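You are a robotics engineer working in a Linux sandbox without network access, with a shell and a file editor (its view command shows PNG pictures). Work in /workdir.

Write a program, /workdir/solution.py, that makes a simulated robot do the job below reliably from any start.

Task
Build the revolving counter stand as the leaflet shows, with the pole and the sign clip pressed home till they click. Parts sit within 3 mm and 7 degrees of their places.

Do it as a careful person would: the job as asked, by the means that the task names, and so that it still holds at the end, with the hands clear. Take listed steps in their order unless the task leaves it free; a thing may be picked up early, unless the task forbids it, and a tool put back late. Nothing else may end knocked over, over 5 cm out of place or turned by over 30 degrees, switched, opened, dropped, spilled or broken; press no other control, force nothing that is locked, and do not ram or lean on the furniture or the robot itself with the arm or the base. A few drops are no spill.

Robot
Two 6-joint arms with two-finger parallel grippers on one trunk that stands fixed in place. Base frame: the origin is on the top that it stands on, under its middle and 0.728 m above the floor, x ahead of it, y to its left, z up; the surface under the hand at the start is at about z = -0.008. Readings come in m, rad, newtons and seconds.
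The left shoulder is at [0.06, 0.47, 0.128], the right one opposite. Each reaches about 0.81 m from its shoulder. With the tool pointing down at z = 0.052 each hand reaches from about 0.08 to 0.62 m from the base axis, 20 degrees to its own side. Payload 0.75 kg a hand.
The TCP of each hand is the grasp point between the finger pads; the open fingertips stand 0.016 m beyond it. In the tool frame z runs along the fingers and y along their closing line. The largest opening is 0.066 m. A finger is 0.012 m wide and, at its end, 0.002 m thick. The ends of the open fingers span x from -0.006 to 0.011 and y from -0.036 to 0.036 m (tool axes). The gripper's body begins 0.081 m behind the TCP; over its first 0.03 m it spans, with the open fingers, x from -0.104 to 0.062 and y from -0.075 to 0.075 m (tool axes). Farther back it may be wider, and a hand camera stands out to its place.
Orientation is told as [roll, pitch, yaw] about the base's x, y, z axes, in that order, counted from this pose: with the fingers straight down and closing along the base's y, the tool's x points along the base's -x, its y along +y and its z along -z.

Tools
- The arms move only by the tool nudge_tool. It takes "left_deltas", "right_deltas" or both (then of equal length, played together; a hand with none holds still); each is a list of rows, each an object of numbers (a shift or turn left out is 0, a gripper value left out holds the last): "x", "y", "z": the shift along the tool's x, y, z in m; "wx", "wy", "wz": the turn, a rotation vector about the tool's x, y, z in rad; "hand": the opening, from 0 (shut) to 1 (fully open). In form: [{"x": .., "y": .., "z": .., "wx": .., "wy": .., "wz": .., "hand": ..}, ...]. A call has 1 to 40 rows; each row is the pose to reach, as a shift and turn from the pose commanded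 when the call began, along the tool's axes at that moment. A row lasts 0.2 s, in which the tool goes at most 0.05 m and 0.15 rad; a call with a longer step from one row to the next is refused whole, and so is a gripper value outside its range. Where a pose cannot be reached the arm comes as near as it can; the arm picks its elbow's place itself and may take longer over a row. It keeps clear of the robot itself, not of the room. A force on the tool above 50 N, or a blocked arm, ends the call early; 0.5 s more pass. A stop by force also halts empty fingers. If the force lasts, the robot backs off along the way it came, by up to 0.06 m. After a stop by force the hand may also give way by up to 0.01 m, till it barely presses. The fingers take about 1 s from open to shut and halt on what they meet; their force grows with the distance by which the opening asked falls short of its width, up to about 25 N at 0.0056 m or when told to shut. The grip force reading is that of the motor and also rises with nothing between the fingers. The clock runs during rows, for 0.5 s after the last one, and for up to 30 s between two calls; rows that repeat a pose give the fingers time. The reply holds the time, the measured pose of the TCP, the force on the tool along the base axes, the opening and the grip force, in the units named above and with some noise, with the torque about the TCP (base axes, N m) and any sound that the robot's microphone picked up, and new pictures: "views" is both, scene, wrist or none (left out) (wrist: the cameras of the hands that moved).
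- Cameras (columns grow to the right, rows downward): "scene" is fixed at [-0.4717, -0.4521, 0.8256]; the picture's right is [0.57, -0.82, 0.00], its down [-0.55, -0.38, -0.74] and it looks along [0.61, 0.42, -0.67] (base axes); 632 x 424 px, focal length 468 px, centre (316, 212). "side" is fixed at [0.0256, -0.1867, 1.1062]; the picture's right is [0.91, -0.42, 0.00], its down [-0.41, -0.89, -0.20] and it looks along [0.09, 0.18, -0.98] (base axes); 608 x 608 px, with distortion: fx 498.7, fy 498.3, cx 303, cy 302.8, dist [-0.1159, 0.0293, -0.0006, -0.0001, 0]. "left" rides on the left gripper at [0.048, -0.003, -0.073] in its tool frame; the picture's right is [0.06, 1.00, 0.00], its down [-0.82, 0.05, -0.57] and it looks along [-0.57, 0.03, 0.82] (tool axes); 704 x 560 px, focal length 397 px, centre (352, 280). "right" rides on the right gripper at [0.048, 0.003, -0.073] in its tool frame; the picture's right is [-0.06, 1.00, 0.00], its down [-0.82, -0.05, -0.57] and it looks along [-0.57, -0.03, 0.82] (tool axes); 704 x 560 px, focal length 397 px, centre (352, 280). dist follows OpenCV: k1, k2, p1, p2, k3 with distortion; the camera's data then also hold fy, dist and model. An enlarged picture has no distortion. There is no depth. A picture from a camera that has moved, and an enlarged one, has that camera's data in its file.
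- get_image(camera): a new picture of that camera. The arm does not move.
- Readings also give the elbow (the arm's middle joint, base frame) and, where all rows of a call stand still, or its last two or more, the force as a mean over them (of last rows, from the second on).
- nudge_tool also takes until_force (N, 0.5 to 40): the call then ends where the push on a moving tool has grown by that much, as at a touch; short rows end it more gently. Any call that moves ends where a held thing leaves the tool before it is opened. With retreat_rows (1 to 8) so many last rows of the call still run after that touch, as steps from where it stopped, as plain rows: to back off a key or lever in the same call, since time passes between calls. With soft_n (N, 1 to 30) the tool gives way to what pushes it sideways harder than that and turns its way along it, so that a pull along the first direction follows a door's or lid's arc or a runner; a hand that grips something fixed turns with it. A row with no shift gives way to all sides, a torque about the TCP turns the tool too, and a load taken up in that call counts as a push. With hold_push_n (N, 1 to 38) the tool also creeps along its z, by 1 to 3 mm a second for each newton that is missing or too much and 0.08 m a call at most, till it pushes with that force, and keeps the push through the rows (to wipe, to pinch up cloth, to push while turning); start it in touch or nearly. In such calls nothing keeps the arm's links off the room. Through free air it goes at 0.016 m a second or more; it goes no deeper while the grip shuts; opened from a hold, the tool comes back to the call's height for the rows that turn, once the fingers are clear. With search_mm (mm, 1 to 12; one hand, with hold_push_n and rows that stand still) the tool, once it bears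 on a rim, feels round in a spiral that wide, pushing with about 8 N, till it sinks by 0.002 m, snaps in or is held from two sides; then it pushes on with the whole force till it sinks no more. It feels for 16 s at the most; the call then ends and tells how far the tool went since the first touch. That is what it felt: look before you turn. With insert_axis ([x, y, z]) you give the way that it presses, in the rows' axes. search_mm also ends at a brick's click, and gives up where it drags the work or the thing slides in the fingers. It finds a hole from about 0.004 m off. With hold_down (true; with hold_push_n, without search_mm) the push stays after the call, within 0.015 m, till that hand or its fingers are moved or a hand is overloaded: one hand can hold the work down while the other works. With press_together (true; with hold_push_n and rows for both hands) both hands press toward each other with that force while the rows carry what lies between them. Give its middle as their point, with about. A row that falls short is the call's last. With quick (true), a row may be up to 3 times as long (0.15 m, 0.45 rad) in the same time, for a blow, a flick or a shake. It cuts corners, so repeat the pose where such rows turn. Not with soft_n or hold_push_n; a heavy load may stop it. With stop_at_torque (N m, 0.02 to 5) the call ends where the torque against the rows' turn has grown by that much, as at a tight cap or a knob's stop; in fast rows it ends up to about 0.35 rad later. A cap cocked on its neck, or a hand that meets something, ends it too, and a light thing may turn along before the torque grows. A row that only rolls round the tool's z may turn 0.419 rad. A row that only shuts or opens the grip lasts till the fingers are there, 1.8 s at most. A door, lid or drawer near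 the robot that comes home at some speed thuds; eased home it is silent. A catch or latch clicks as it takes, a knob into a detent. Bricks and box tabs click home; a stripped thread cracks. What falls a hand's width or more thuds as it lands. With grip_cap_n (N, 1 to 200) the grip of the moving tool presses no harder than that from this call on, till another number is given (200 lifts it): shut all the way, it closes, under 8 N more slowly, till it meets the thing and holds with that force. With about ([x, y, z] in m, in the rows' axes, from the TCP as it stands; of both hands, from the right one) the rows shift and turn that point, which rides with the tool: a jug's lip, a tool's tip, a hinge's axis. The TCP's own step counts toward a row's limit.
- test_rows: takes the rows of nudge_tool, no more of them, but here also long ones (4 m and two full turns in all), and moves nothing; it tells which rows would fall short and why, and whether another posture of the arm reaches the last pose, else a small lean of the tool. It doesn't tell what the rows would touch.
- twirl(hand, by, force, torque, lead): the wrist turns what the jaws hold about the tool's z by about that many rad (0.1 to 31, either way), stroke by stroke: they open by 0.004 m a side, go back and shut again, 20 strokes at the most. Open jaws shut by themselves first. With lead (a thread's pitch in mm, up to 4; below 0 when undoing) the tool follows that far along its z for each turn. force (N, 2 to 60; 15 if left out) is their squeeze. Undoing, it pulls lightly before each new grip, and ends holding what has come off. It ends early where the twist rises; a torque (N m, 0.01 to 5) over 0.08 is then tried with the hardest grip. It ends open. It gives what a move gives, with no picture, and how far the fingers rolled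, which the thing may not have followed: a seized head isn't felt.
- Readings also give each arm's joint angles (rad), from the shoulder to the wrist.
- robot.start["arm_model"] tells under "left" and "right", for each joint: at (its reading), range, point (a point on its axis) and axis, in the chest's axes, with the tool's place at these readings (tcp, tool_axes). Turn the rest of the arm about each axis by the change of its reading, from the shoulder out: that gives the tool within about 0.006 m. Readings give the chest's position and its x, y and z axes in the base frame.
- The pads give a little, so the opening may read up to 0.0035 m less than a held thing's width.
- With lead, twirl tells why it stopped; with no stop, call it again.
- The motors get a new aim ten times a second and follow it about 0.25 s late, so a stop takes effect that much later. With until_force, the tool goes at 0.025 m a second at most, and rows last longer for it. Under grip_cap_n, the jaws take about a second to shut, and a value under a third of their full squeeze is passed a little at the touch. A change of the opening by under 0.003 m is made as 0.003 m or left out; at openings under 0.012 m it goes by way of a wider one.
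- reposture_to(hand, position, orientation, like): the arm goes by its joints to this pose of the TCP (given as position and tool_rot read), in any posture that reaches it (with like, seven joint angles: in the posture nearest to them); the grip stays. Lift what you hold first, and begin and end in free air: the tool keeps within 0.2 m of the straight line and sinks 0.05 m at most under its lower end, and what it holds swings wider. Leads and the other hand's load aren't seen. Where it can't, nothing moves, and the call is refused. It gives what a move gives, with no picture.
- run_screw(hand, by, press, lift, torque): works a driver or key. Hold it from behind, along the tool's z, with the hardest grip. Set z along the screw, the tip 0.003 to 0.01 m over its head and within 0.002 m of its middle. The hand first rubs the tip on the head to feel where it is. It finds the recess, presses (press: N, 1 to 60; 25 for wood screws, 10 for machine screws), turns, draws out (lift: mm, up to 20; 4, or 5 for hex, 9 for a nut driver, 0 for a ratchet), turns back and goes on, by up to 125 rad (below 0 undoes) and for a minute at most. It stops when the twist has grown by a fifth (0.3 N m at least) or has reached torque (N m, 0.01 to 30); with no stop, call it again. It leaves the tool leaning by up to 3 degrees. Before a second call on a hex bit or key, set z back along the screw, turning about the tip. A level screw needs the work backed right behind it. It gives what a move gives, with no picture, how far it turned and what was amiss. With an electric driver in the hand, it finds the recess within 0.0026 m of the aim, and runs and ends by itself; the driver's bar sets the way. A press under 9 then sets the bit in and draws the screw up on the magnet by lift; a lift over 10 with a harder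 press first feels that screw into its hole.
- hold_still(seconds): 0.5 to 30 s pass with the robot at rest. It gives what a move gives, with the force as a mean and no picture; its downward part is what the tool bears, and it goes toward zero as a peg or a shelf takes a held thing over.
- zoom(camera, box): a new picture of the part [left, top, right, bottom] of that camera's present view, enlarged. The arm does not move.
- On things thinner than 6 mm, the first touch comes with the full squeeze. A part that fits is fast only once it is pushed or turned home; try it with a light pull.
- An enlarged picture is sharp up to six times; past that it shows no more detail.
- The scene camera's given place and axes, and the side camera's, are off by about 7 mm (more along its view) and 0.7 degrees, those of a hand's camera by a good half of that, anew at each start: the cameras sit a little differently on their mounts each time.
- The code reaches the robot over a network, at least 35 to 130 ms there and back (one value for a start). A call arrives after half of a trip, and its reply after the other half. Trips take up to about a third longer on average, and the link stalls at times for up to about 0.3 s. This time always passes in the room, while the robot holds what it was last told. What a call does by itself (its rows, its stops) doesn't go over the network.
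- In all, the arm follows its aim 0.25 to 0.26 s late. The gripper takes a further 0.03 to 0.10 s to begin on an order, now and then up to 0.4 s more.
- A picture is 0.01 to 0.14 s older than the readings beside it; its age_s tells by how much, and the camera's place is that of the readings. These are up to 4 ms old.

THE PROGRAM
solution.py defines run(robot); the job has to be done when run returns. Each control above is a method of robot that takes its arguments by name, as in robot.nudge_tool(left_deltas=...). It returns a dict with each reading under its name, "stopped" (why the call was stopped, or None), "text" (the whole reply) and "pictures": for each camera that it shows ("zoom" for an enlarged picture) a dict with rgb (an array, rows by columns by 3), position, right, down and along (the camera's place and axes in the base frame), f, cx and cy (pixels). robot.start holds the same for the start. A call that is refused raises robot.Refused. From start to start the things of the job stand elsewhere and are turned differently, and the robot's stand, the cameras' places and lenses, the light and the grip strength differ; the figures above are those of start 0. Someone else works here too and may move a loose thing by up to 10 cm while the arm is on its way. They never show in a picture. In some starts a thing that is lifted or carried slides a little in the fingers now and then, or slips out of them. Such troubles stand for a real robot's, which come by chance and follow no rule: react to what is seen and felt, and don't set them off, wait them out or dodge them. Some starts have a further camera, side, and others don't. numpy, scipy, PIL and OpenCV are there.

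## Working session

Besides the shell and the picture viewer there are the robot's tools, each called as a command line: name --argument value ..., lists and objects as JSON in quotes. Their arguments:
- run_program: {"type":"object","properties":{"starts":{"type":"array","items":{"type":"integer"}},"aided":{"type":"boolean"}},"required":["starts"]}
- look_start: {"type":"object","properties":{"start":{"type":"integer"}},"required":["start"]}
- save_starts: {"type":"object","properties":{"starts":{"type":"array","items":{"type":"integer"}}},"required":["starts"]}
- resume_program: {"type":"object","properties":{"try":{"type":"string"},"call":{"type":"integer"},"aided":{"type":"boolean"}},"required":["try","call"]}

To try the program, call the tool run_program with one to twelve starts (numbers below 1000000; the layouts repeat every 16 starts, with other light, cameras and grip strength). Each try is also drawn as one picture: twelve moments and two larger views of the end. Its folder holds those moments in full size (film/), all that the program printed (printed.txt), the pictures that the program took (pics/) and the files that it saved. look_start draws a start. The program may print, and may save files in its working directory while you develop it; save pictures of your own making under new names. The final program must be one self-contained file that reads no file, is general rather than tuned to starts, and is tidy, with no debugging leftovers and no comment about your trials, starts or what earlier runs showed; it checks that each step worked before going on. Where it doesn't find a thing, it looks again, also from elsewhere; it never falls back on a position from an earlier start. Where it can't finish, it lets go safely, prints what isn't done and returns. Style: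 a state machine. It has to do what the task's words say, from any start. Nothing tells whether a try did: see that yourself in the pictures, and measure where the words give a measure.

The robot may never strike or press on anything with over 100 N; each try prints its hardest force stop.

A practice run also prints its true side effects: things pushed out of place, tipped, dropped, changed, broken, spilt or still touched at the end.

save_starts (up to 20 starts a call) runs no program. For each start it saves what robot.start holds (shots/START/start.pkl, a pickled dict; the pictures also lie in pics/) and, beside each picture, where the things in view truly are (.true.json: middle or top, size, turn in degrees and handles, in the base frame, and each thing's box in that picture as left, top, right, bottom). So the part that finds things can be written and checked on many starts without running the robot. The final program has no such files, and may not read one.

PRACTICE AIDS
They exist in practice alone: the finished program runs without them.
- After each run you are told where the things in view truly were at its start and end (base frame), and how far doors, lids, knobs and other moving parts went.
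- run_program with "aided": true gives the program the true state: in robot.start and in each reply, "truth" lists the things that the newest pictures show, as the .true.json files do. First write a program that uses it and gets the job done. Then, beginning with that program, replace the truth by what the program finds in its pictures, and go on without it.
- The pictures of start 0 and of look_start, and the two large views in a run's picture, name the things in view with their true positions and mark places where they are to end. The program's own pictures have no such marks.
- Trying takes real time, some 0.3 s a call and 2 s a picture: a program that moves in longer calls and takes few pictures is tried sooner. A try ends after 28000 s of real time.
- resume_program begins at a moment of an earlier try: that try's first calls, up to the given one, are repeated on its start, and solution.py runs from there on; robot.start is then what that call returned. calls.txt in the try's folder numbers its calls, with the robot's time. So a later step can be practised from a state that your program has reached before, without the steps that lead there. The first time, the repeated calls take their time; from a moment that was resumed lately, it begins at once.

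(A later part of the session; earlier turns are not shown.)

View /workdir/dev/m.png

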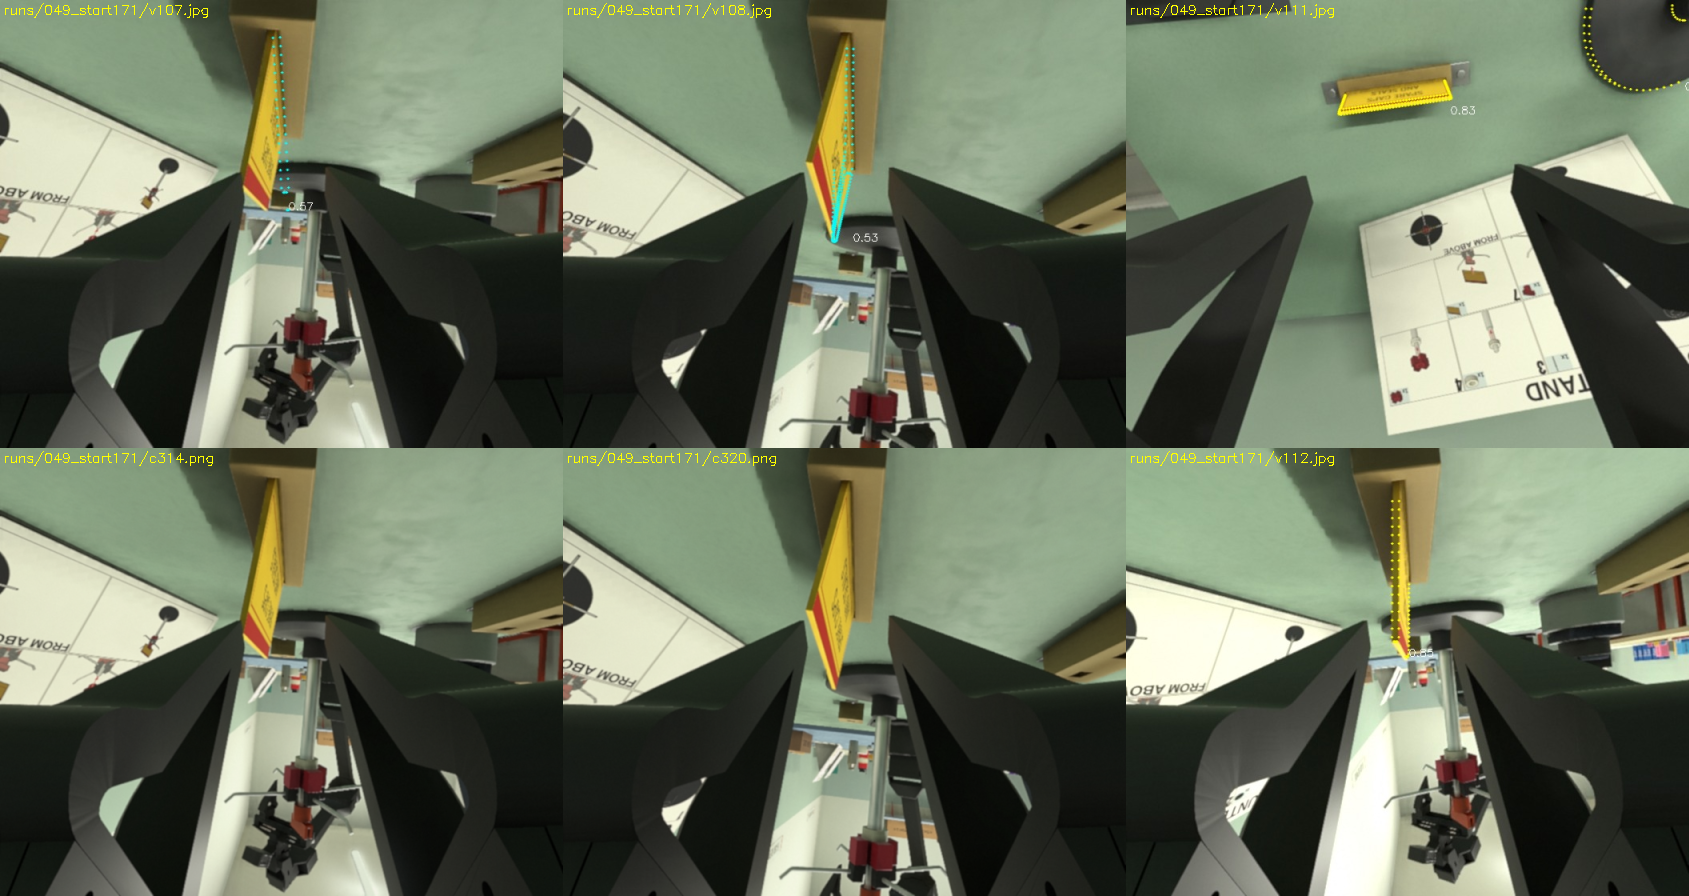

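```bash
cd /workdir/dev && wc -l src/*.py && cat src/s65_scene.py
```

```text
   113 src/s00_head.py
   128 src/s10_shape.py
   160 src/s20_parts.py
   211 src/s30_vision.py
    88 src/s40_chain.py
   136 src/s50_belief.py
   254 src/s55_arm.py
    82 src/s60_plan.py
   367 src/s65_scene.py
    77 src/s68_grips.py
   625 src/s70_job.py
  2241 total


# ---------------------------------------------------------------- the scene: looking, finding, obstacles

ORIGIN = np.eye(4)
MAST = [bar((0.005, 0, 0.05), (-0.22, 0, 0.8), 0.027), lump(ORIGIN, (0, 0, 0.06), (0.02, 0.02, 0.03), 0.018),
        lump(ORIGIN, (0, 0, 0.01), (0.025, 0.025, 0.012), 0.028), lump(ORIGIN, (0, 0, 0.04), (0.01, 0.01, 0), 0.04)]
ARM_BASE = (((-0.05, 0, -0.13), (0.16, 0.105, 0.004), 0.002), ((-0.04, 0, -0.105), (0.08, 0.04, 0.012), 0.028),
            ((0, 0, -0.104), (0.035, 0.035, 0.02), 0.072), ((0, 0, -0.02), (0, 0, 0), 0.048))
UNSEEN_HEIGHT = 0.285
LEAFLET_WIDTH, LEAFLET_LENGTH, LEAFLET_LEAN = 0.42, 0.297, 26 * DEG


def rest(height, lean=0.0, wobble=(0.1, 0.1)):
    """A way to rest: the pose over the table, and by how many degrees it may lean about the two level axes."""
    return frame(rot(EY * lean * DEG), EZ * height * MM), wobble


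RESTS = {FOOT: rest(0), BLOCK: rest(0), RING: rest(0), HUB: rest(0), CLIP: rest(0),
         HOOK: rest(25, 3, (0.7, 1)), CARD: rest(5, 0, (2.5, 0.2))}
UPSIDE_DOWN = rest(HUB_HEIGHT, 180)[0]
ON_END = [rest(HUB_REACH, 90)[0] @ upright((0, 0, 0), k * np.pi / 2) for k in range(4)]
HOLDERS = {HOOK: ((-19, -24, -25), (19, 24, -0.5)), CARD: ((-64, -14, -5), (64, 14, 12))}


def holder_shape(kind):
    """The bulk of what a kind stands in at first, if anything."""
    shape = Shape()
    if kind in HOLDERS:
        shape.block(*HOLDERS[kind])
    return shape


def widths(pixels):
    """How far pixels spread in each of four directions."""
    return np.ptp(pixels @ np.array([flat(k * np.pi / 4)[:2] for k in range(4)]).T, axis=0)


def table_hue(hues):
    """The hue of the table, which is the greenest large surface among the given hues."""
    if not len(hues):
        return -0.2
    greenest = np.median(hues[hues.sum(1) <= np.percentile(hues.sum(1), 40)], 0)
    return np.median(np.vstack([hues[np.linalg.norm(hues - greenest, axis=1) < 0.09], greenest]), 0)


def pallor(view):
    """How far each pixel is lighter than its surroundings, and less green than these unless it is overexposed."""
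    around = cv2.resize(cv2.medianBlur(np.uint8(view.smooth[::4, ::4]), 21), tuple(view.size)) + 8.0
    room = np.clip(np.log(263 / around[..., [0, 2]].mean(2)) / 0.6, 0.2, 1)
    excess = np.log((view.smooth + 8) / around) / room[..., None]
    lighter = excess[..., [0, 2]].mean(2)
    pale = np.maximum(ramp(lighter - excess[..., 1], 0.02, 0.07), ramp(view.smooth.max(2), 235, 248))
    return ramp(lighter, 0.08, 0.3) * pale


class Scene:
    """The arms, the cameras and the things, as far as they are known.

    lenience: how much smaller than usual the share of a thing's edges may be that a picture shows
    """

    def __init__(self, link):
        self.belief = Belief()
        self.arms = [Arm(link, side, self.belief) for side in ("left", "right")]
        self.table = Node(self.belief, None, None, upright((0, 0, -0.005)), spread((0, 0, 6), 0))
        self.things, self.holders, self.leaflet, self.paper, self.lenience = [], {}, [], [], 0.0
        for arm in self.arms:
            self.sight_fingers(arm, arm.camera.lens)

    def known(self):
        return [thing for thing in self.things if not any(node.lost for node in thing.lineage())]

    def of(self, kind):
        return [thing for thing in self.known() if thing.kind is kind]

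    def other(self, arm):
        return self.arms[arm is self.arms[0]]

    # obstacles

    def space(self, arm, opening, skip=(), sink=0.0, coming=()):
        """What the arm and its load must avoid, with coming postures of the other arm; sink lowers the table."""
        obstacles, scale = MAST + self.leaflet, self.belief.scale
        for each in self.arms:
            obstacles += [lump(upright(each.chain.shoulder), *part) for part in ARM_BASE]
        other = self.other(arm)
        for posture in (other.posture, *coming):
            (_, elbow, wrist, _), tool = other.chain.links(posture), other.chain.pose(posture)
            obstacles += [bar(other.chain.shoulder, elbow, 0.05), bar(elbow, wrist, 0.045),
                          lump(tool, (0, 0, -0.16), (0, 0, 0.04), 0.045),
                          lump(tool, (-0.021, 0, -0.105), (0.07, 0.06, 0.012), 0.016),
                          lump(tool, (0, 0, -0.036), (0.008, other.opening / 2 + 0.012, 0.04), 0.014)]
        for thing in self.things:
            if thing not in skip and thing.parent is not arm:
                obstacles += [lump(thing.pose, centre * scale, half * scale, radius)
                              for centre, half, radius in thing.kind.bulk]
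        for owner, pose in self.holders.items():
            if owner not in skip:
                low, high = np.array(HOLDERS[owner.kind]) * MM * scale
                obstacles.append(lump(pose, (low + high) / 2, (high - low) / 2, 0.0))
        balls = hand_balls(opening)
        if arm.held and arm.held not in skip:
            balls = np.vstack([balls, load_balls(arm.held.kind, arm.held.local, scale)])
        return Space(arm.chain, balls, obstacles, self.table.pose[2, 3] - sink if self.leaflet else UNSEEN_HEIGHT)

    def hands(self, camera):
        """The grippers as solids in the camera's frame."""
        return [solid for arm in self.arms
                for solid in moved_solids(finger_shape(arm.opening).screens, inv(camera.pose) @ arm.pose)]

    def screens(self, camera, pose, kind, thing=None):
        """The solids that may hide a thing at this pose in the camera's frame."""
        scale, back, solids = self.belief.scale, inv(camera.pose), self.hands(camera)
        spot = apply(pose, kind.mark * scale)
        for other in self.known():
            centre = apply(back @ other.pose, other.kind.mark * scale)
            nearest = spot * np.clip(centre @ spot / (spot @ spot), 0, 1)
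            if other is not thing and np.linalg.norm(centre - nearest) < 0.6 * (kind.size + other.kind.size):
                solids += [(normals, offsets + 0.7 * MM)
                           for normals, offsets in moved_solids(other.kind.shape.solids, back @ other.pose, scale)]
        for owner, place in self.holders.items():
            solids += moved_solids(holder_shape(owner.kind).solids, back @ place, scale)
        return solids

    # looking at what is known

    def sight_fingers(self, arm, view):
        guess, slope = self.belief.expected(arm, arm.camera, 1.0)
        cov = slope @ self.belief.cov @ slope.T + spread(0.3, 0.1)
        fit = locate(view, finger_shape(arm.opening), guess, 1.0, cov)
        if fit.share > 0.6:
            self.belief.update(arm, arm.camera, fit)

    def absorb(self, camera, view, thing, least):
        """Fit a thing in one picture and learn from a fit that is good enough; returns its merit and if it was."""
        belief = self.belief
        guess, slope = belief.expected(thing, camera, belief.scale)
        fit = locate(view, thing.kind.shape, guess, belief.scale, slope @ belief.cov @ slope.T + spread(0.3, 0.2),
                     self.screens(camera, guess, thing.kind, thing))
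        if fit.count < 20:
            return None, False
        surprise = belief.surprise(thing, camera, fit)
        good = fit.share > least and surprise < 4.5
        if good:
            belief.update(thing, camera, fit)
        return fit.share - min(0.025 * max(surprise - 2, 0) ** 2, 0.3), good

    def sight(self, views, thing, stirs=(0, 1, 3), least=0.5, elsewhere=()):
        """Fit a thing in pictures of one moment, given with their cameras; tells whether it was seen.

        It is also tried as stirred by so many times its slack, and at other poses on its parent. These count only
        where they fit clearly better, taking all the pictures together.
        """
        belief, start, trials, least = self.belief, self.belief.save(), [], least - self.lenience
        for local, stir in [(None, stir) for stir in stirs] + [(local, 4) for local in elsewhere]:
            if local is not None and max(trial[0] for trial in trials) > 0.68:
                break
            belief.restore(start)
            if local is None:
                for node in thing.lineage():
                    node.loosen(stir)
                for camera, _ in views if thing.parent not in self.arms else ():
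                    camera.parent.loosen(1.5 * min(stir, 3))
            else:
                thing.local = local
                thing.loosen(stir)
            merits, goods = zip(*(self.absorb(camera, view, thing, least) for camera, view in views))
            shown = [merit for merit in merits if merit is not None]
            handicap = 0.025 * min(stir, 4) + 0.025 * (local is not None)
            trials.append(((sum(shown) + least * merits.count(None)) / len(views) - handicap,
                           any(goods) and max(shown) - handicap > least, belief.save()))
            if any(goods) and min(shown) > 0.78:
                break
        _, seen, state = max(trials, key=lambda trial: trial[0])
        belief.restore(state if seen else start)
        self.note_holders()
        return seen

    def note_holders(self):
        for owner in self.known():
            if owner.kind in HOLDERS and owner.parent is self.table:
                self.holders[owner] = upright(owner.pose[:3, 3], heading(owner.pose[:3, 0]))

    def look(self, camera, things, **options):
        """Take one picture of the things; returns those that were seen in it."""
        views = [(camera, camera.picture())]
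        return [thing for thing in things if self.sight(views, thing, **options)]

    def shows(self, camera, view, thing, detail):
        """Whether a picture in which a thing has been sighted shows the edges of a detail on it."""
        pose = inv(camera.pose) @ thing.pose
        fit = refine(view, detail, pose, self.belief.scale, pose, spread(0.3, 0.2), self.hands(camera), [2])
        return fit.count < 20 or fit.share > 0.45

    # finding what is not known

    def patches(self, camera, view, keenness):
        """Maps of the picture: what lies open on the table near the hand, bare table, and the fit of each paint.

        keenness: from 1 up; the higher, the fainter the colours that count
        """
        pixels = np.stack(np.meshgrid(*(np.arange(2, size, 4) for size in view.size)), -1)
        rays, eye = view.ray(pixels).reshape(-1, 3), camera.pose
        rays *= np.minimum((self.table.pose[2, 3] - eye[2, 3]) / np.minimum(rays @ eye[2, :3], -1e-6), 2)[:, None]
        spots = apply(eye, rays)
        clear = ~hidden(rays, np.zeros(3), self.hands(camera))
        near = clear & (spots[:, 0] > -0.14) & (np.linalg.norm(rays, axis=1) < 0.62)
        middle = clear & (np.abs(spots[:, 0] - 0.16) < 0.18) & (np.abs(spots[:, 1]) < 0.36)
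        clear, near, middle = (cv2.resize(mask.reshape(pixels.shape[:2]).astype(np.uint8), tuple(view.size),
                                          interpolation=cv2.INTER_NEAREST) > 0 for mask in (clear, near, middle))
        level = np.log(view.smooth + 8)
        hue = level[..., [0, 2]] - level[..., 1:2]
        hue -= table_hue(hue[middle & (level[..., 1] > 4.1)][::5])
        bare = (np.linalg.norm(hue, axis=2) < 0.07) & clear
        sums = cv2.GaussianBlur(np.dstack([level[::4, ::4, 1], np.ones(bare[::4, ::4].shape)]) * bare[::4, ::4, None],
                                (0, 0), 9)
        shine = level[..., 1] - cv2.resize((sums[..., 0] + 5e-4) / (sums[..., 1] + 1e-4), tuple(view.size))
        paints = colour_fit(view.smooth)
        dull = ramp(-np.abs(hue - 0.18).max(2), -0.3, -0.22)
        grey = ramp(hue.mean(2), 0.04, 0.1) * dull
        paints[..., WHITE] = dull * pallor(view)
        paints[..., DARK] = grey * ramp(-shine, 0.05, 0.45)
        paints[..., PLAIN] = grey * ramp(shine, -0.5, -0.2)
        paints[..., WOOD] = ramp(hue[..., 0] - hue[..., 1], 0.1, 0.28) * ramp(-abs(hue[..., 0] - 0.4), -0.36, -0.26)
        paints[..., YELLOW] = ramp(-hue[..., 1], 0.3, 0.6) * ramp(hue[..., 0], -0.02, 0.08)
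        return clear, near, bare, np.minimum(paints * keenness, 1)

    def guesses(self, eye, view, kind, shape, pixels):
        """The poses, best first, in which the kind's edges fit a patch of its colour."""
        scale, ranked = self.belief.scale, []
        ray = eye[:3, :3] @ view.ray(pixels.mean(0))
        shrink = maps = None
        for yaw in np.arange(0, kind.period + 1e-6, 12 * DEG if kind.size > 0.08 else 18 * DEG):
            pose = upright(self.table.pose[:3, 3], yaw) @ sized(RESTS[kind][0], scale)
            mark = apply(pose, kind.mark * scale)
            depth = (mark[2] - eye[2, 3]) / min(ray[2], -1e-6)
            span = kind.size * scale / depth * view.focal
            if not 0.25 * span < widths(pixels).max() < 2.2 * span:
                continue
            pose = shifted(pose, eye[:3, 3] + ray * depth - mark)
            trace = Trace(view, shape, inv(eye) @ pose, scale)
            if len(trace.index) < 20 or np.any(widths(pixels) > 2.2 * widths(trace.pixels)):
                continue
            if maps is None:
                shrink = max(1.0, span / 36)
                maps = edge_maps(view, shrink)
            shifts = np.stack(np.meshgrid(np.arange(-7, 8), np.arange(-7, 8)), -1).reshape(-1, 1, 2) * shrink
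            chosen = np.unique(np.linspace(0, len(trace.index) - 1, 100).astype(int))
            scores = overlay_score(trace, chosen, trace.pixels[chosen] + shifts, maps, shrink)
            moved = eye[:3, :3] @ view.ray(pixels.mean(0) + shifts[np.argmax(scores), 0])
            ranked.append((scores.max(), shifted(pose, moved * depth * ray[2] / moved[2] - ray * depth)))
        return sorted(ranked, key=lambda entry: -entry[0])

    def overlap(self, view, kind, fit, patch, bare):
        """How much of a patch the fitted shape spans, times how little bare table shows where the shape should be."""
        outline = Trace(view, kind.shape, fit.pose, fit.scale).pixels
        hull = cv2.convexHull(outline.round().astype(np.int32))
        span = cv2.polylines(cv2.fillConvexPoly(np.zeros(patch.shape, np.uint8), hull, 1), [hull], True, 1, 5) > 0
        pixels = np.argwhere(span)[::1 + span.sum() // 2000, ::-1]
        inside = pixels[hidden(view.ray(pixels), np.zeros(3), moved_solids(kind.shape.solids, fit.pose, fit.scale))]
        return span[patch].mean() * (1 - bare[inside[:, 1], inside[:, 0]].sum() / (len(inside) + 1))

    def detect(self, camera, view, maps, kind):
        """Look for things of a kind that rest on the table; returns (fit, pose), best first."""
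        eye, shape, found = camera.pose, holder_shape(kind).join(kind.shape), []
        clear, near, bare, paints = maps
        brink = cv2.erode(np.uint8(clear), np.ones((5, 5), np.uint8), borderValue=0) == 0
        paint = paints[..., kind.paint]
        for strictness in (0.3, 0.7):
            _, labels, stats, _ = cv2.connectedComponentsWithStats(np.uint8((paint > strictness) & clear))
            for label in 1 + np.flatnonzero(stats[1:, 4] > 60):
                patch = labels == label
                if near[patch].mean() < 0.9 or brink[patch].mean() > 0.01:
                    continue
                if np.percentile(paint[patch], 80) < 0.7 or any(entry[1][patch].mean() > 0.5 for entry in found):
                    continue
                for score, pose in self.guesses(eye, view, kind, shape, np.argwhere(patch)[:, ::-1])[:2]:
                    if score < 0.25 or self.crowded(pose, kind, self.known()):
                        continue
                    guess = inv(eye) @ pose
                    cov = turned_spread(spread(40 * kind.size, (*np.add(RESTS[kind][1], 0.7), 6)), guess[:3, :3])
                    cov[3:, 3:] += self.belief.doubt(self.table, camera)[3:, 3:]
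                    cov[:3, :3] += np.outer(guess[:3, 3], guess[:3, 3]) * (self.belief.cov[0, 0] + 0.02 ** 2)
                    fit = locate(view, shape, guess, self.belief.scale, cov, self.screens(camera, guess, kind))
                    share = fit.share + self.lenience
                    if share > (0.8 if kind is HOOK else 0.7) and fit.count > 0.6 * fit.unhidden:
                        merit = share * self.overlap(view, kind, fit, patch, bare)
                        if merit > 0.55:
                            found.append((merit, patch, fit, pose))
        return [entry[2:] for entry in sorted(found, key=lambda entry: -entry[0])]

    def resting(self, pose, kind):
        """The berth of a thing that rests on the table at about this pose."""
        wobble, turns = RESTS[kind][1], kind.period > 0
        lift = 3 if kind is BLOCK else 1.5 if max(wobble) > 0.1 else 0.15
        axes = rot(EZ * heading(pose[:3, 0]))
        return Berth(self.table, inv(self.table.pose) @ pose,
                     turned_spread(spread((50, 50, lift), (*wobble, 10 * turns)), axes),
                     turned_spread(spread((2, 2, 0.1 * lift), (wobble[0] / 3, wobble[1] / 3, 3 * turns)), axes))

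    @staticmethod
    def crowded(pose, kind, things):
        """Whether one of the things takes up the room that a kind would need at this pose."""
        offsets = [apply(thing.pose, thing.kind.mark) - apply(pose, kind.mark) for thing in things]
        return any(np.linalg.norm(offset * [1, 1, 0.4]) < 0.028 for offset in offsets)

    def admit(self, camera, view, kind, fit, berth):
        """Take a find for a thing that was lost, or else for a new one. A block counts only with the pole in it."""
        thing = next((each for each in self.things if each.kind is kind and each.lost), None)
        if not thing:
            thing = Node(self.belief, kind, *berth)
            self.things.append(thing)
            if kind is BLOCK:
                self.things.append(Node(self.belief, POLE, thing, upright(EZ * 5 * MM),
                                        spread((1, 1, 3), (0.7, 0.7, 0)), spread(0.5, (1, 1, 0))))
        thing.attach(*berth)
        thing.lost = self.belief.surprise(thing, camera, fit) > (6 if kind is CARD else 4.5)
        if not thing.lost:
            self.belief.update(thing, camera, fit)
            thing.lost = not all(self.sight([(camera, view)], each) for each in self.things if each.parent is thing)
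            self.note_holders()

    def take_stock(self, camera, counts, keenness):
        """Sight the things in a wide picture, and look on the table for what is missing of the counts per kind."""
        view = camera.picture()
        for thing in sorted(self.things, key=lambda each: -each.kind.size):
            if thing.lost and self.crowded(thing.pose, thing.kind, self.of(thing.kind)):
                continue
            if thing.lost != (thing.parent is self.table) and np.linalg.norm(gap(thing.pose, camera.pose)[:3]) < 0.58:
                thing.lost &= not self.sight([(camera, view)], thing, (0.5,), 0.7 if thing.lost else 0.6)
        maps = self.patches(camera, view, keenness)
        for kind, count in counts.items():
            for fit, pose in self.detect(camera, view, maps, kind) if len(self.of(kind)) < count else []:
                if len(self.of(kind)) < count and not self.crowded(camera.pose @ fit.pose, kind, self.known()):
                    self.admit(camera, view, kind, fit, self.resting(pose, kind))
        if not self.leaflet:
            clear, _, bare, paints = maps
            self.paper.append((view, inv(camera.pose), clear * (paints[..., PLAIN] - bare)))

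    def place_leaflet(self):
        """Find the leaning board of the leaflet: paper just inside its edges, bare table just outside."""
        along, up = np.linspace(-0.47, 0.47, 16), np.linspace(0.05, 0.6, 6)
        rim = np.array([(u, 0, 0, 1) for u in along] + [(s / 2, v, -s, 0) for s in (-1, 1) for v in up])
        random = np.random.default_rng(3)
        tries = random.uniform([0.2, -0.55, -0.7, 1], [0.6, 0.2, 0.7, 1], (12000, 4))
        for band in (0.025, 0.018, 0.012, 0.008, 0.005):
            scores = np.zeros(len(tries))
            for side in (1, -1):
                across = rim[:, 0] * LEAFLET_WIDTH * tries[:, 3:] + side * band * rim[:, 2]
                rise = rim[:, 1] * LEAFLET_LENGTH + side * band * rim[:, 3]
                back = np.where(rise > 0, rise * np.sin(LEAFLET_LEAN), rise)
                cos, sin = np.cos(tries[:, 2:3]), np.sin(tries[:, 2:3])
                height = self.table.pose[2, 3] + np.maximum(rise, 0) * np.cos(LEAFLET_LEAN)
                points = np.stack(np.broadcast_arrays(tries[:, :1] + back * cos - across * sin,
                                                      tries[:, 1:2] + back * sin + across * cos, height), -1)
                for view, camera, paper in self.paper:
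                    pixels = view.project(apply(camera, points))
                    columns, rows = np.moveaxis(np.clip(pixels, 0, view.size - 1).astype(int), -1, 0)
                    scores += side * np.sum(paper[rows, columns] * view.holds(pixels), 1)
            best = tries[np.argsort(-scores)[:40]]
            tries = np.repeat(best, 60, 0) + random.standard_normal((2400, 4)) * band * [0.5, 1, 3, 2]
            tries[:, 3] = np.clip(tries[:, 3], 0.9, 1.1)
        x, y, yaw, size = best[:10].mean(0)
        board = upright((x, y, self.table.pose[2, 3]), yaw) @ frame(rot(EY * LEAFLET_LEAN))
        half = np.array([0.1, LEAFLET_WIDTH * size / 2 + 0.01, LEAFLET_LENGTH * size / 2 + 0.005])
        self.leaflet = [lump(board, half * [1, 0, 1], half, 0.004)]
```

```bash
cd /workdir/dev && sed -n 1,420p src/s70_job.py
```

```text
# ---------------------------------------------------------------- the job

COUNTS = {FOOT: 1, HUB: 1, RING: 1, HOOK: 4, CLIP: 1, CARD: 1, BLOCK: 1}
STEPS = (POLE, RING, HUB, HOOK, HOOK, HOOK, HOOK, CLIP, CARD)
OVERVIEWS = ((0.21, 75, 0, -14), (0.27, 80, 0, 0), (0.29, 55, -55, 0), (0.30, 60, 85, 0), (0.33, 75, 0, 16))
FURTHER_VIEWS = ((0.23, 95, 0, -24), (0.23, 45, 0, -24), (0.34, 90, -40, -8), (0.36, 62, 0, -14), (0.26, 30, 40, -5),
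                 (0.36, 75, 60, -10), (0.40, 72, -70, 0))
ROUGH = gauge(np.eye(3), 1.2, 1.5)
PUSH_RADIUS = 75.0
PATIENCE = 10
SEARCHES = 7
DETOUR = 9.0


def cheapest(options):
    return min(options, key=lambda option: option[0])


class Job:
    """The state machine: each state is a method that does one thing, checks it and returns the next state."""

    def __init__(self, robot):
        self.link = Link(robot)
        self.scene, self.random = Scene(self.link), np.random.default_rng(2)
        self.fitted, self.views, self.tried, self.setbacks, self.searches = [], [], [], 0, 0
        self.arm = self.part = self.method = self.grip = self.base = self.berth = None
        self.origin = self.clear = self.offset = self.cameras = self.unchecked = self.pushed = None

    def run(self):
        state = self.rise
        while state:
            self.scene.lenience = 0.04 * min(max(self.setbacks, self.searches - 1), 3)
            try:
                state = state()
            except (Setback, np.linalg.LinAlgError) as setback:
                print("Setback:", setback)
                self.setbacks += 1
                state = (self.recover if self.setbacks < PATIENCE else
                         self.give_up if self.setbacks < PATIENCE + 3 else None)
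        undone = [kind.name for kind in STEPS[len(self.fitted):]]
        print("Not fitted: " + ", ".join(undone) if undone else "The stand is built.")

    @property
    def scale(self):
        return self.scene.belief.scale

    # moving about

    def go(self, arm, tool, opening=None):
        space = self.scene.space(arm, max(arm.opening, opening or 0))
        arm.travel(space.route(arm.posture, arm.reach([tool])[0], self.random), opening)

    def overview(self, arm, radius, bearing, swing, tilt):
        """A tool pose high over the table; the angles count in degrees toward the robot's middle."""
        inward = -np.sign(arm.chain.shoulder[1]) * DEG
        position = arm.chain.shoulder * [1, 1, 0] + radius * flat(bearing * inward) + EZ * (UNSEEN_HEIGHT + 0.055)
        return frame(tool_axes((bearing + swing) * inward, tilt * DEG), position)

    def park(self, arm):
        tool = self.overview(arm, 0.2, 50, 0, 0)
        if np.abs(gap(tool, arm.pose) * [4, 4, 4, 1, 1, 1]).max() > 0.15:
            self.go(arm, tool, None if arm.held else FULL_OPENING)

    def hovering(self, tool):
        """Where the hand looks from before it goes to a grip, and where it withdraws to."""
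        return shifted(tool, tool[:3, :3] @ self.method.hover + EZ * 0.012)

    # planning

    def awkwardness(self, arm, space, poses, margin=0.0):
        """A cost of going through tool poses; endless where one is out of reach or too near to something."""
        postures = arm.chain.solve_path(poses)
        slack = arm.chain.slack(postures, arm.terms[0])
        clearance = space.clearance(postures).min() - margin if slack > 0.02 else -1
        if clearance < 0:
            return np.inf
        return 0.3 * (postures[0][3] ** 2 + postures[0][5] ** 2) + 0.25 / slack + 0.01 / (clearance + 0.003)

    def detour(self):
        """What it costs to set the part down on the way and grip it anew."""
        return DETOUR if self.part.kind in (RING, HUB, CLIP) else np.inf

    def grips(self, arm):
        """All grips on the part, cheapest first, with what it costs to put it in so or else to set it down between."""
        options = []
        for grip in self.method.grips(self.scale):
            placing = min(self.choose_seat(arm, inv(grip.pose), grip.opening)[0], self.detour())
            for turn in symmetries(self.part.kind):
                pose = upright((0, 0, 0), turn) @ grip.pose
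                failures = sum(np.allclose(pose[:3, :3], other.pose[:3, :3], atol=0.1) for other in self.tried)
                options.append((grip.cost + failures + placing, grip._replace(pose=pose)))
        return sorted(options, key=lambda option: option[0])

    def choose_grip(self, arm, grips, pose):
        """The cost and the least awkward of the grips on the part at a pose."""
        skip, best = self.part.lineage() + (self.fitted if self.part.parent is self.base else []), (np.inf, None)
        for cost, grip in grips:
            if cost < best[0]:
                tool, space = pose @ grip.pose, self.scene.space(arm, grip.opening, skip, 0.015)
                cost += self.awkwardness(arm, space, [self.hovering(tool), tool], -0.0015 * self.setbacks)
                best = cheapest([best, (cost, grip)])
        return best

    def choose_spot(self):
        """The cost and the berth of a free spot on the table from which the held part can be gripped anew."""
        scene, arm, part = self.scene, self.arm, self.part
        space, spots = scene.space(arm, self.grip.opening, sink=0.025), []
        for _, lie in product(range(500), [ORIGIN] + ON_END * (part.kind is HUB)):
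            x, y, yaw = self.random.uniform([0.02, -0.3, -np.pi], [0.34, 0.3, np.pi])
            pose = scene.table.pose @ upright((x, y, 0), yaw) @ sized(lie, self.scale)
            tool = pose @ inv(part.local)
            cost = self.awkwardness(arm, space, [shifted(tool, EZ * 0.04), tool, self.hovering(tool)], 0.01)
            if cost < np.inf:
                spots.append((cost + DETOUR * (lie is not ORIGIN), pose))
        grips = [(each, self.grips(each)) for each in scene.arms]
        options = [(cost + min(self.choose_grip(*choice, pose)[0] for choice in grips), scene.resting(pose, part.kind))
                   for cost, pose in spots[:80]]
        return cheapest(options + [(np.inf, None)])

    def facing(self, arm):
        """The heading from the stand to an arm."""
        return heading(arm.chain.shoulder - self.base.pose[:3, 3])

    def hooks(self):
        return [thing for thing in self.fitted if thing.kind is HOOK]

    def free_pockets(self):
        taken = [heading(hook.local[:3, 0]) for hook in self.hooks()]
        return [turn for turn in symmetries(HUB) if all(abs(wrap(turn - other)) > 0.7 for other in taken)]

    def hub_turn(self):
        """The least turn of the hub that makes a free pocket face the arm; forward where that is as good."""
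        yaw = heading(self.base.pose[:3, 0])
        return min((wrap(self.facing(self.arm) - yaw - turn) for turn in self.free_pockets()),
                   key=lambda angle: abs(angle - 0.5))

    def choose_seat(self, arm, local, opening):
        """The cost and berth of the best seat for the part, held so; hub and clip are lined up for what follows."""
        scene, kind, base = self.scene, self.part.kind, self.base.pose
        if local[2, 2] > 0:
            return np.inf, None
        turns = self.free_pockets() if kind is HOOK else symmetries(kind)
        if kind in (HUB, CLIP):
            line = self.facing(scene.arms[1])
            if kind is CLIP:
                line += wrap(heading(scene.of(HUB)[0].pose[:3, 0]) - line, HUB.period)
            turns = turns + line - heading(base[:3, 0])
        space, options = scene.space(arm, opening, self.base.lineage() + self.fitted + [self.part]), []
        slack = self.method.play / 9 + spread(0, (0, 0, 3 if kind is HUB else 0))
        for turn in turns:
            seat = upright((0, 0, 0), turn) @ upright(self.method.seat * self.scale)
            tool = base @ seat @ inv(local)
            path = [shifted(tool, EZ * (self.travel() + 0.03)), tool, self.hovering(tool)]
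            options.append((self.awkwardness(arm, space, path), Berth(self.base, seat, self.method.play, slack)))
        return cheapest(options)

    def pushing(self, hook, tilt):
        """Tool poses in which the shut fingers come down behind a fitted hook, push the hub round by it and rise."""
        angle, start, radius = self.hub_turn(), heading(hook.pose[:3, 0]), PUSH_RADIUS * MM * self.scale
        behind, axes = np.sign(angle) / radius, tool_axes(self.facing(self.arm) + np.pi, tilt)
        bearings = np.linspace(start - 0.024 * behind, start + angle - 0.01 * behind, 3 + int(abs(angle) / 0.11))
        path = [(bearings[0], 0.06)] + [(bearing, 0) for bearing in bearings]
        path += [(bearings[-1] - 0.008 * behind, back) for back in (0.003, 0.02, 0.04, 0.06)]
        centre = apply(self.base.pose, EZ * HUB_HEIGHT * MM * self.scale) - axes @ FINGERTIP
        return [frame(axes, centre + radius * flat(bearing) - back * axes[:, 2]) for bearing, back in path]

    def stand_by(self):
        """Bring the free hand to where its camera sees the held part and its seat from the side."""
        arm, target = self.scene.other(self.arm), self.focus() + EZ * 0.015
        coming = self.arm.reach([self.aim(0)[0], self.hovering(self.aim(0)[0])], self.arm.posture)
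        space, options = self.scene.space(arm, FULL_OPENING, coming=coming), []
        for bearing in np.arange(0, 360, 12) * DEG:
            aside = abs(flat(bearing) @ self.arm.pose[:3, 1])
            for slope, distance in product(np.array([20, 35, 50]) * DEG, (0.21, 0.26, 0.32) if aside > 0.55 else ()):
                axes = tool_axes(bearing, 65 * DEG - slope)
                eye = target - distance * (flat(bearing) * np.cos(slope) - EZ * np.sin(slope))
                tool = frame(axes, eye - axes @ arm.camera.local[:3, 3])
                options.append((self.awkwardness(arm, space, [tool], 0.03) + 8 * distance + slope - 2 * aside, tool))
        cost, tool = cheapest(options)
        self.cameras = [self.arm.camera]
        if cost < np.inf:
            self.go(arm, tool, FULL_OPENING)
            self.cameras.insert(0, arm.camera)

    # the held part and its seat

    def tip(self):
        """Where the part's leading point is."""
        return apply(self.part.pose, self.method.tip * self.scale)

    def travel(self):
        return self.method.travel * self.scale

    def place(self):
        """The pose in which the part is to be let go."""
        return self.berth.parent.pose @ self.berth.local

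    def mouth(self):
        """Where the part's leading point enters its base."""
        return apply(self.place(), self.method.tip * self.scale + EZ * self.travel())

    def focus(self):
        """Where the cameras look: at the mouth, or so far above it that the whole card shows."""
        return self.mouth() + EZ * (0.025 if self.part.kind is CARD else 0)

    def height(self):
        """How high the part's leading point stands over its place."""
        return (self.tip() - apply(self.place(), self.method.tip * self.scale)) @ self.berth.parent.pose[:3, 2]

    def aim(self, height):
        """The tool pose that holds the part so high over its place, the part's tip on the tool, and the tolerances."""
        place = shifted(self.place(), self.berth.parent.pose[:3, 2] * height)
        return (place @ upright(self.offset) @ inv(self.part.local),
                apply(self.part.local, self.method.tip * self.scale),
                gauge(place[:3, :3], self.method.shift, self.method.turn))

    def hold(self):
        """Take the part to ride with the tool, squared and centred by the fingers."""
        arm, part, pivot = self.arm, self.part, self.grip.pivot
        local = inv(arm.pose) @ part.pose
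        normal = local[:3, :3] @ self.grip.pose[:3, 1]
        if part.kind.period == 0:
            normal = unit(EY - local[:3, 2] * local[1, 2])
        local = frame(turn_onto(normal, EY), pivot) @ shifted(local, -pivot)
        local[1, 3] -= apply(local @ self.grip.pose, pivot)[1]
        lever, free = local[:3, 3] - pivot, np.diag([1, 0, 1, 0, 1, 0])
        doubt = free @ carried_spread(self.scene.belief.doubt(part, arm), -lever) @ free
        part.attach(arm, local, carried_spread(doubt + spread((0.7, 0.2, 0.7), (0.4, 0.6, 0.5)), lever),
                    carried_spread(spread((1, 0.1, 1), (0.3, 2, 0.3)), lever))
        arm.held = part

    def sight_part(self, views):
        """Look for the held part, also as it would lie had it slid or turned between the fingers.

        The last view is the hand's own. It shows the card edge on, so it only adds to what another view has found.
        """
        part, pivot = self.part, self.grip.pivot
        if part.kind is CARD and len(views) == 1:
            return self.holding()
        if part.kind is POLE:
            slides, turns = [part.local[:3, 2] * slide for slide in range(14, -72, -14)], (0,)
        else:
            ways = [rot(EY * k * np.pi / 3) @ EZ for k in range(6)]
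            lengths, turns = (15, 30) if part.kind is CARD else (15,), (0, 24, -24, 48, -48)
            slides = [np.zeros(3)] + [way * length for length in lengths for way in ways]
        poses = [frame(rot(EY * turn * DEG), pivot + slide * MM) @ shifted(part.local, -pivot)
                 for slide, turn in product(slides, turns)]
        seen = self.scene.sight(views[:-1] if part.kind is CARD else views, part, elsewhere=poses)
        if seen and part.kind is CARD:
            self.scene.sight(views[-1:], part, stirs=(0,))
        return seen

    def holding(self):
        return self.arm.opening > 0.25 * self.grip.width

    def mind_part(self, helpers=()):
        """Check that the part is still held, with the hand's camera and any that help it."""
        name = self.part.kind.name
        if not self.holding():
            raise Setback(f"the {name} has left the fingers")
        if not self.sight_part([(camera, camera.picture()) for camera in (*helpers, self.arm.camera)]):
            raise Setback(f"the {name} is not seen in the hand")

    def close_ups(self):
        return [(camera, camera.picture(self.focus())) for camera in self.cameras]

    def sight_stand(self, views, stirs=(0, 1, 3)):
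        """Sight what of the stand is near the mouth, from the top down; tells whether any of it was seen."""
        near = [thing for thing in self.fitted[::-1] if thing.kind is not HOOK
                and np.linalg.norm(apply(thing.pose, thing.kind.mark) - self.mouth()) < 0.09]
        seen = False
        for thing in near if self.base in near else near + [self.base]:
            seen |= self.scene.sight(views, thing, (0,) if seen else stirs, 0.5 if thing is self.base else 0.65)
        return seen

    def watch(self):
        """Look at the held part and at its base together, with each camera that stands by."""
        part, base = self.part, self.base
        part.loosen(0.1)
        for node in base.lineage():
            node.loosen(0.15)
        views = self.close_ups()
        if not (self.sight_stand(views)
                or self.sight_stand([(camera, camera.picture()) for camera in self.cameras], (1, 3, 8))):
            base.lineage()[-1].lost = True
            raise Setback(f"the {base.kind.name} is not where it was")
        if not (self.holding() and self.sight_part(views)):
            self.mind_part(self.cameras[:-1])

    def probe(self, attempt, height):
        """Line the part up at a height over its place; later attempts lie on a widening spiral."""
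        self.offset = self.method.probe * np.sqrt(max(attempt - 1, 0)) * flat(1.6 + 2.4 * attempt + self.setbacks)
        self.arm.settle(*self.aim(height))

    def descend(self, height):
        """Lower the part in small steps that press lightly at most; tells whether it got down to the height."""
        stalls = 0
        while self.height() > height and stalls < 3:
            before = self.height()
            self.arm.nudge(*self.aim(max(before - 0.004, height - 0.0015)), push=2.5 * stalls, free=False,
                           pulse=self.method.clicks and before < 0.005)
            stalls = stalls + 1 if before - self.height() < 0.0012 else 0
        return self.height() <= height

    def look_at_part(self):
        """Look at the part from near by, before it is gripped; only then is it plain which way up the hub is."""
        scene, part, camera = self.scene, self.part, self.arm.camera
        view = camera.picture()
        if not [scene.sight([(camera, view)], thing) for thing in part.lineage()[::-1]][-1]:
            part.lost = True
            raise Setback(f"the {part.kind.name} is not where it was")
        if part.kind is HUB and part.pose[2, 2] > 0.9 and not scene.shows(camera, view, part, pockets_shape()):
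            part.attach(*scene.resting(part.pose @ sized(UPSIDE_DOWN, self.scale), HUB))
            raise Setback("the hub lies upside down")

    # the states: looking over the table

    def rise(self):
        for arm in self.scene.arms:
            raised = arm.posture
            while arm.chain.pose(raised)[2, 3] < UNSEEN_HEIGHT + 0.055:
                raised[1] -= 0.02
            arm.travel([raised])
        self.views = [(arm, view) for arm in self.scene.arms[::-1] for view in OVERVIEWS]
        return self.scan

    def scan(self):
        scene = self.scene
        arm, view = self.views.pop(0)
        self.park(scene.other(arm))
        self.go(arm, self.overview(arm, *view), FULL_OPENING)
        scene.take_stock(arm.camera, COUNTS, max(self.searches, 1))
        if scene.leaflet and not self.missing():
            self.views = []
        return self.choose

    def missing(self):
        """A kind of thing that is not found, if any; after a step's first search only that step's needs count."""
        needed = (FOOT,) + (STEPS[:len(self.fitted) + 1] if self.searches > 1 else STEPS)
        return next((kind for kind in needed if len(self.scene.of(kind)) < needed.count(kind)), None)

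    def find(self):
        """Look the table over again; each further search looks from other places and heeds fainter colours."""
        scene, kind = self.scene, self.missing()
        self.searches += 1
        if self.searches > SEARCHES:
            print(f"The {kind.name} is not to be found.")
            return self.give_up
        arms = scene.arms[::-1] if kind in RIGHT_HANDED else scene.arms
        sway = np.array([0.02, 8, 25, 6]) * (self.searches > 1)
        self.views = [(arm, view + self.random.uniform(-sway, sway))
                      for views in (OVERVIEWS, FURTHER_VIEWS) for arm in arms if not arm.held for view in views]
        return self.scan

    def choose(self):
        scene = self.scene
        if self.unchecked:
            return self.check
        if len(self.fitted) == len(STEPS) or self.setbacks >= PATIENCE:
            return self.finish
        if self.views:
            return self.scan
        if not scene.leaflet:
            scene.place_leaflet()
        if self.missing():
            return self.find
        if self.arm and self.arm.held:
            self.park(scene.other(self.arm))
            return self.carry
        kind = STEPS[len(self.fitted)]
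        self.method, self.base = METHODS[kind], scene.of(METHODS[kind].base)[0]
        self.part = max((thing for thing in scene.of(kind) if thing not in self.fitted),
                        key=lambda each: (each.parent is self.base, each.pose[1, 3]))
        self.arm = scene.arms[kind in RIGHT_HANDED]
        return self.choose_hand

    def choose_hand(self):
        """Choose the grip, with the other hand if the usual one would find it hard."""
        scene, options = self.scene, []
        for arm in (self.arm, scene.other(self.arm)):
            self.park(scene.other(arm))
            options.append((*self.choose_grip(arm, self.grips(arm), self.part.pose), arm))
            easy = options[0][0] < DETOUR
            if self.part.kind is HOOK and self.hooks() and self.part.parent is not self.base:
                if abs(self.hub_turn()) > (30 if easy else 10) * DEG:
                    return self.turn_hub
            if easy:
                break
        cost, grip, arm = cheapest(options)
        if cost == np.inf:
            raise Setback(f"the {self.part.kind.name} is out of reach")
        self.arm, self.grip = arm, grip
        self.park(scene.other(arm))
        return self.approach

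    # the states: fitting one part

    def turn_hub(self):
        """Push a fitted hook round with the shut fingers, till a free pocket faces the arm."""
        scene, arm, hub = self.scene, self.arm, self.base
        space = scene.space(arm, 0.0, self.hooks())
        _, hook, tilt = cheapest([(self.awkwardness(arm, space, self.pushing(hook, tilt)) + 2 * tilt, hook, tilt)
                                  for hook, tilt in product(self.hooks(), np.array([20, 32, 42, 52]) * DEG)])
        self.go(arm, self.pushing(hook, tilt)[0], 0.0)
        scene.look(arm.camera, [hub] + self.hooks())
        angle, path = self.hub_turn(), self.pushing(hook, tilt)
        arm.glide(path[1])
        for stretch in (path[2:-4], path[-4:]):
            arm.follow(arm.reach(stretch, arm.posture))
        hub.local = stepped(hub.local, np.r_[0, 0, 0, EZ * angle])
        hub.loosen(2)
        views = [(arm.camera, arm.camera.picture())]
        turns = [stepped(hub.local, np.r_[0, 0, 0, EZ * turn * DEG]) for turn in (20, -20, 40, -40)]
        if not (scene.sight(views, hub, elsewhere=turns) and scene.sight(views, hook)):
            raise Setback("the hub has not turned as it should")
        self.pushed = hook
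        return self.straighten_hook if len(self.free_pockets()) == 1 else self.choose
```

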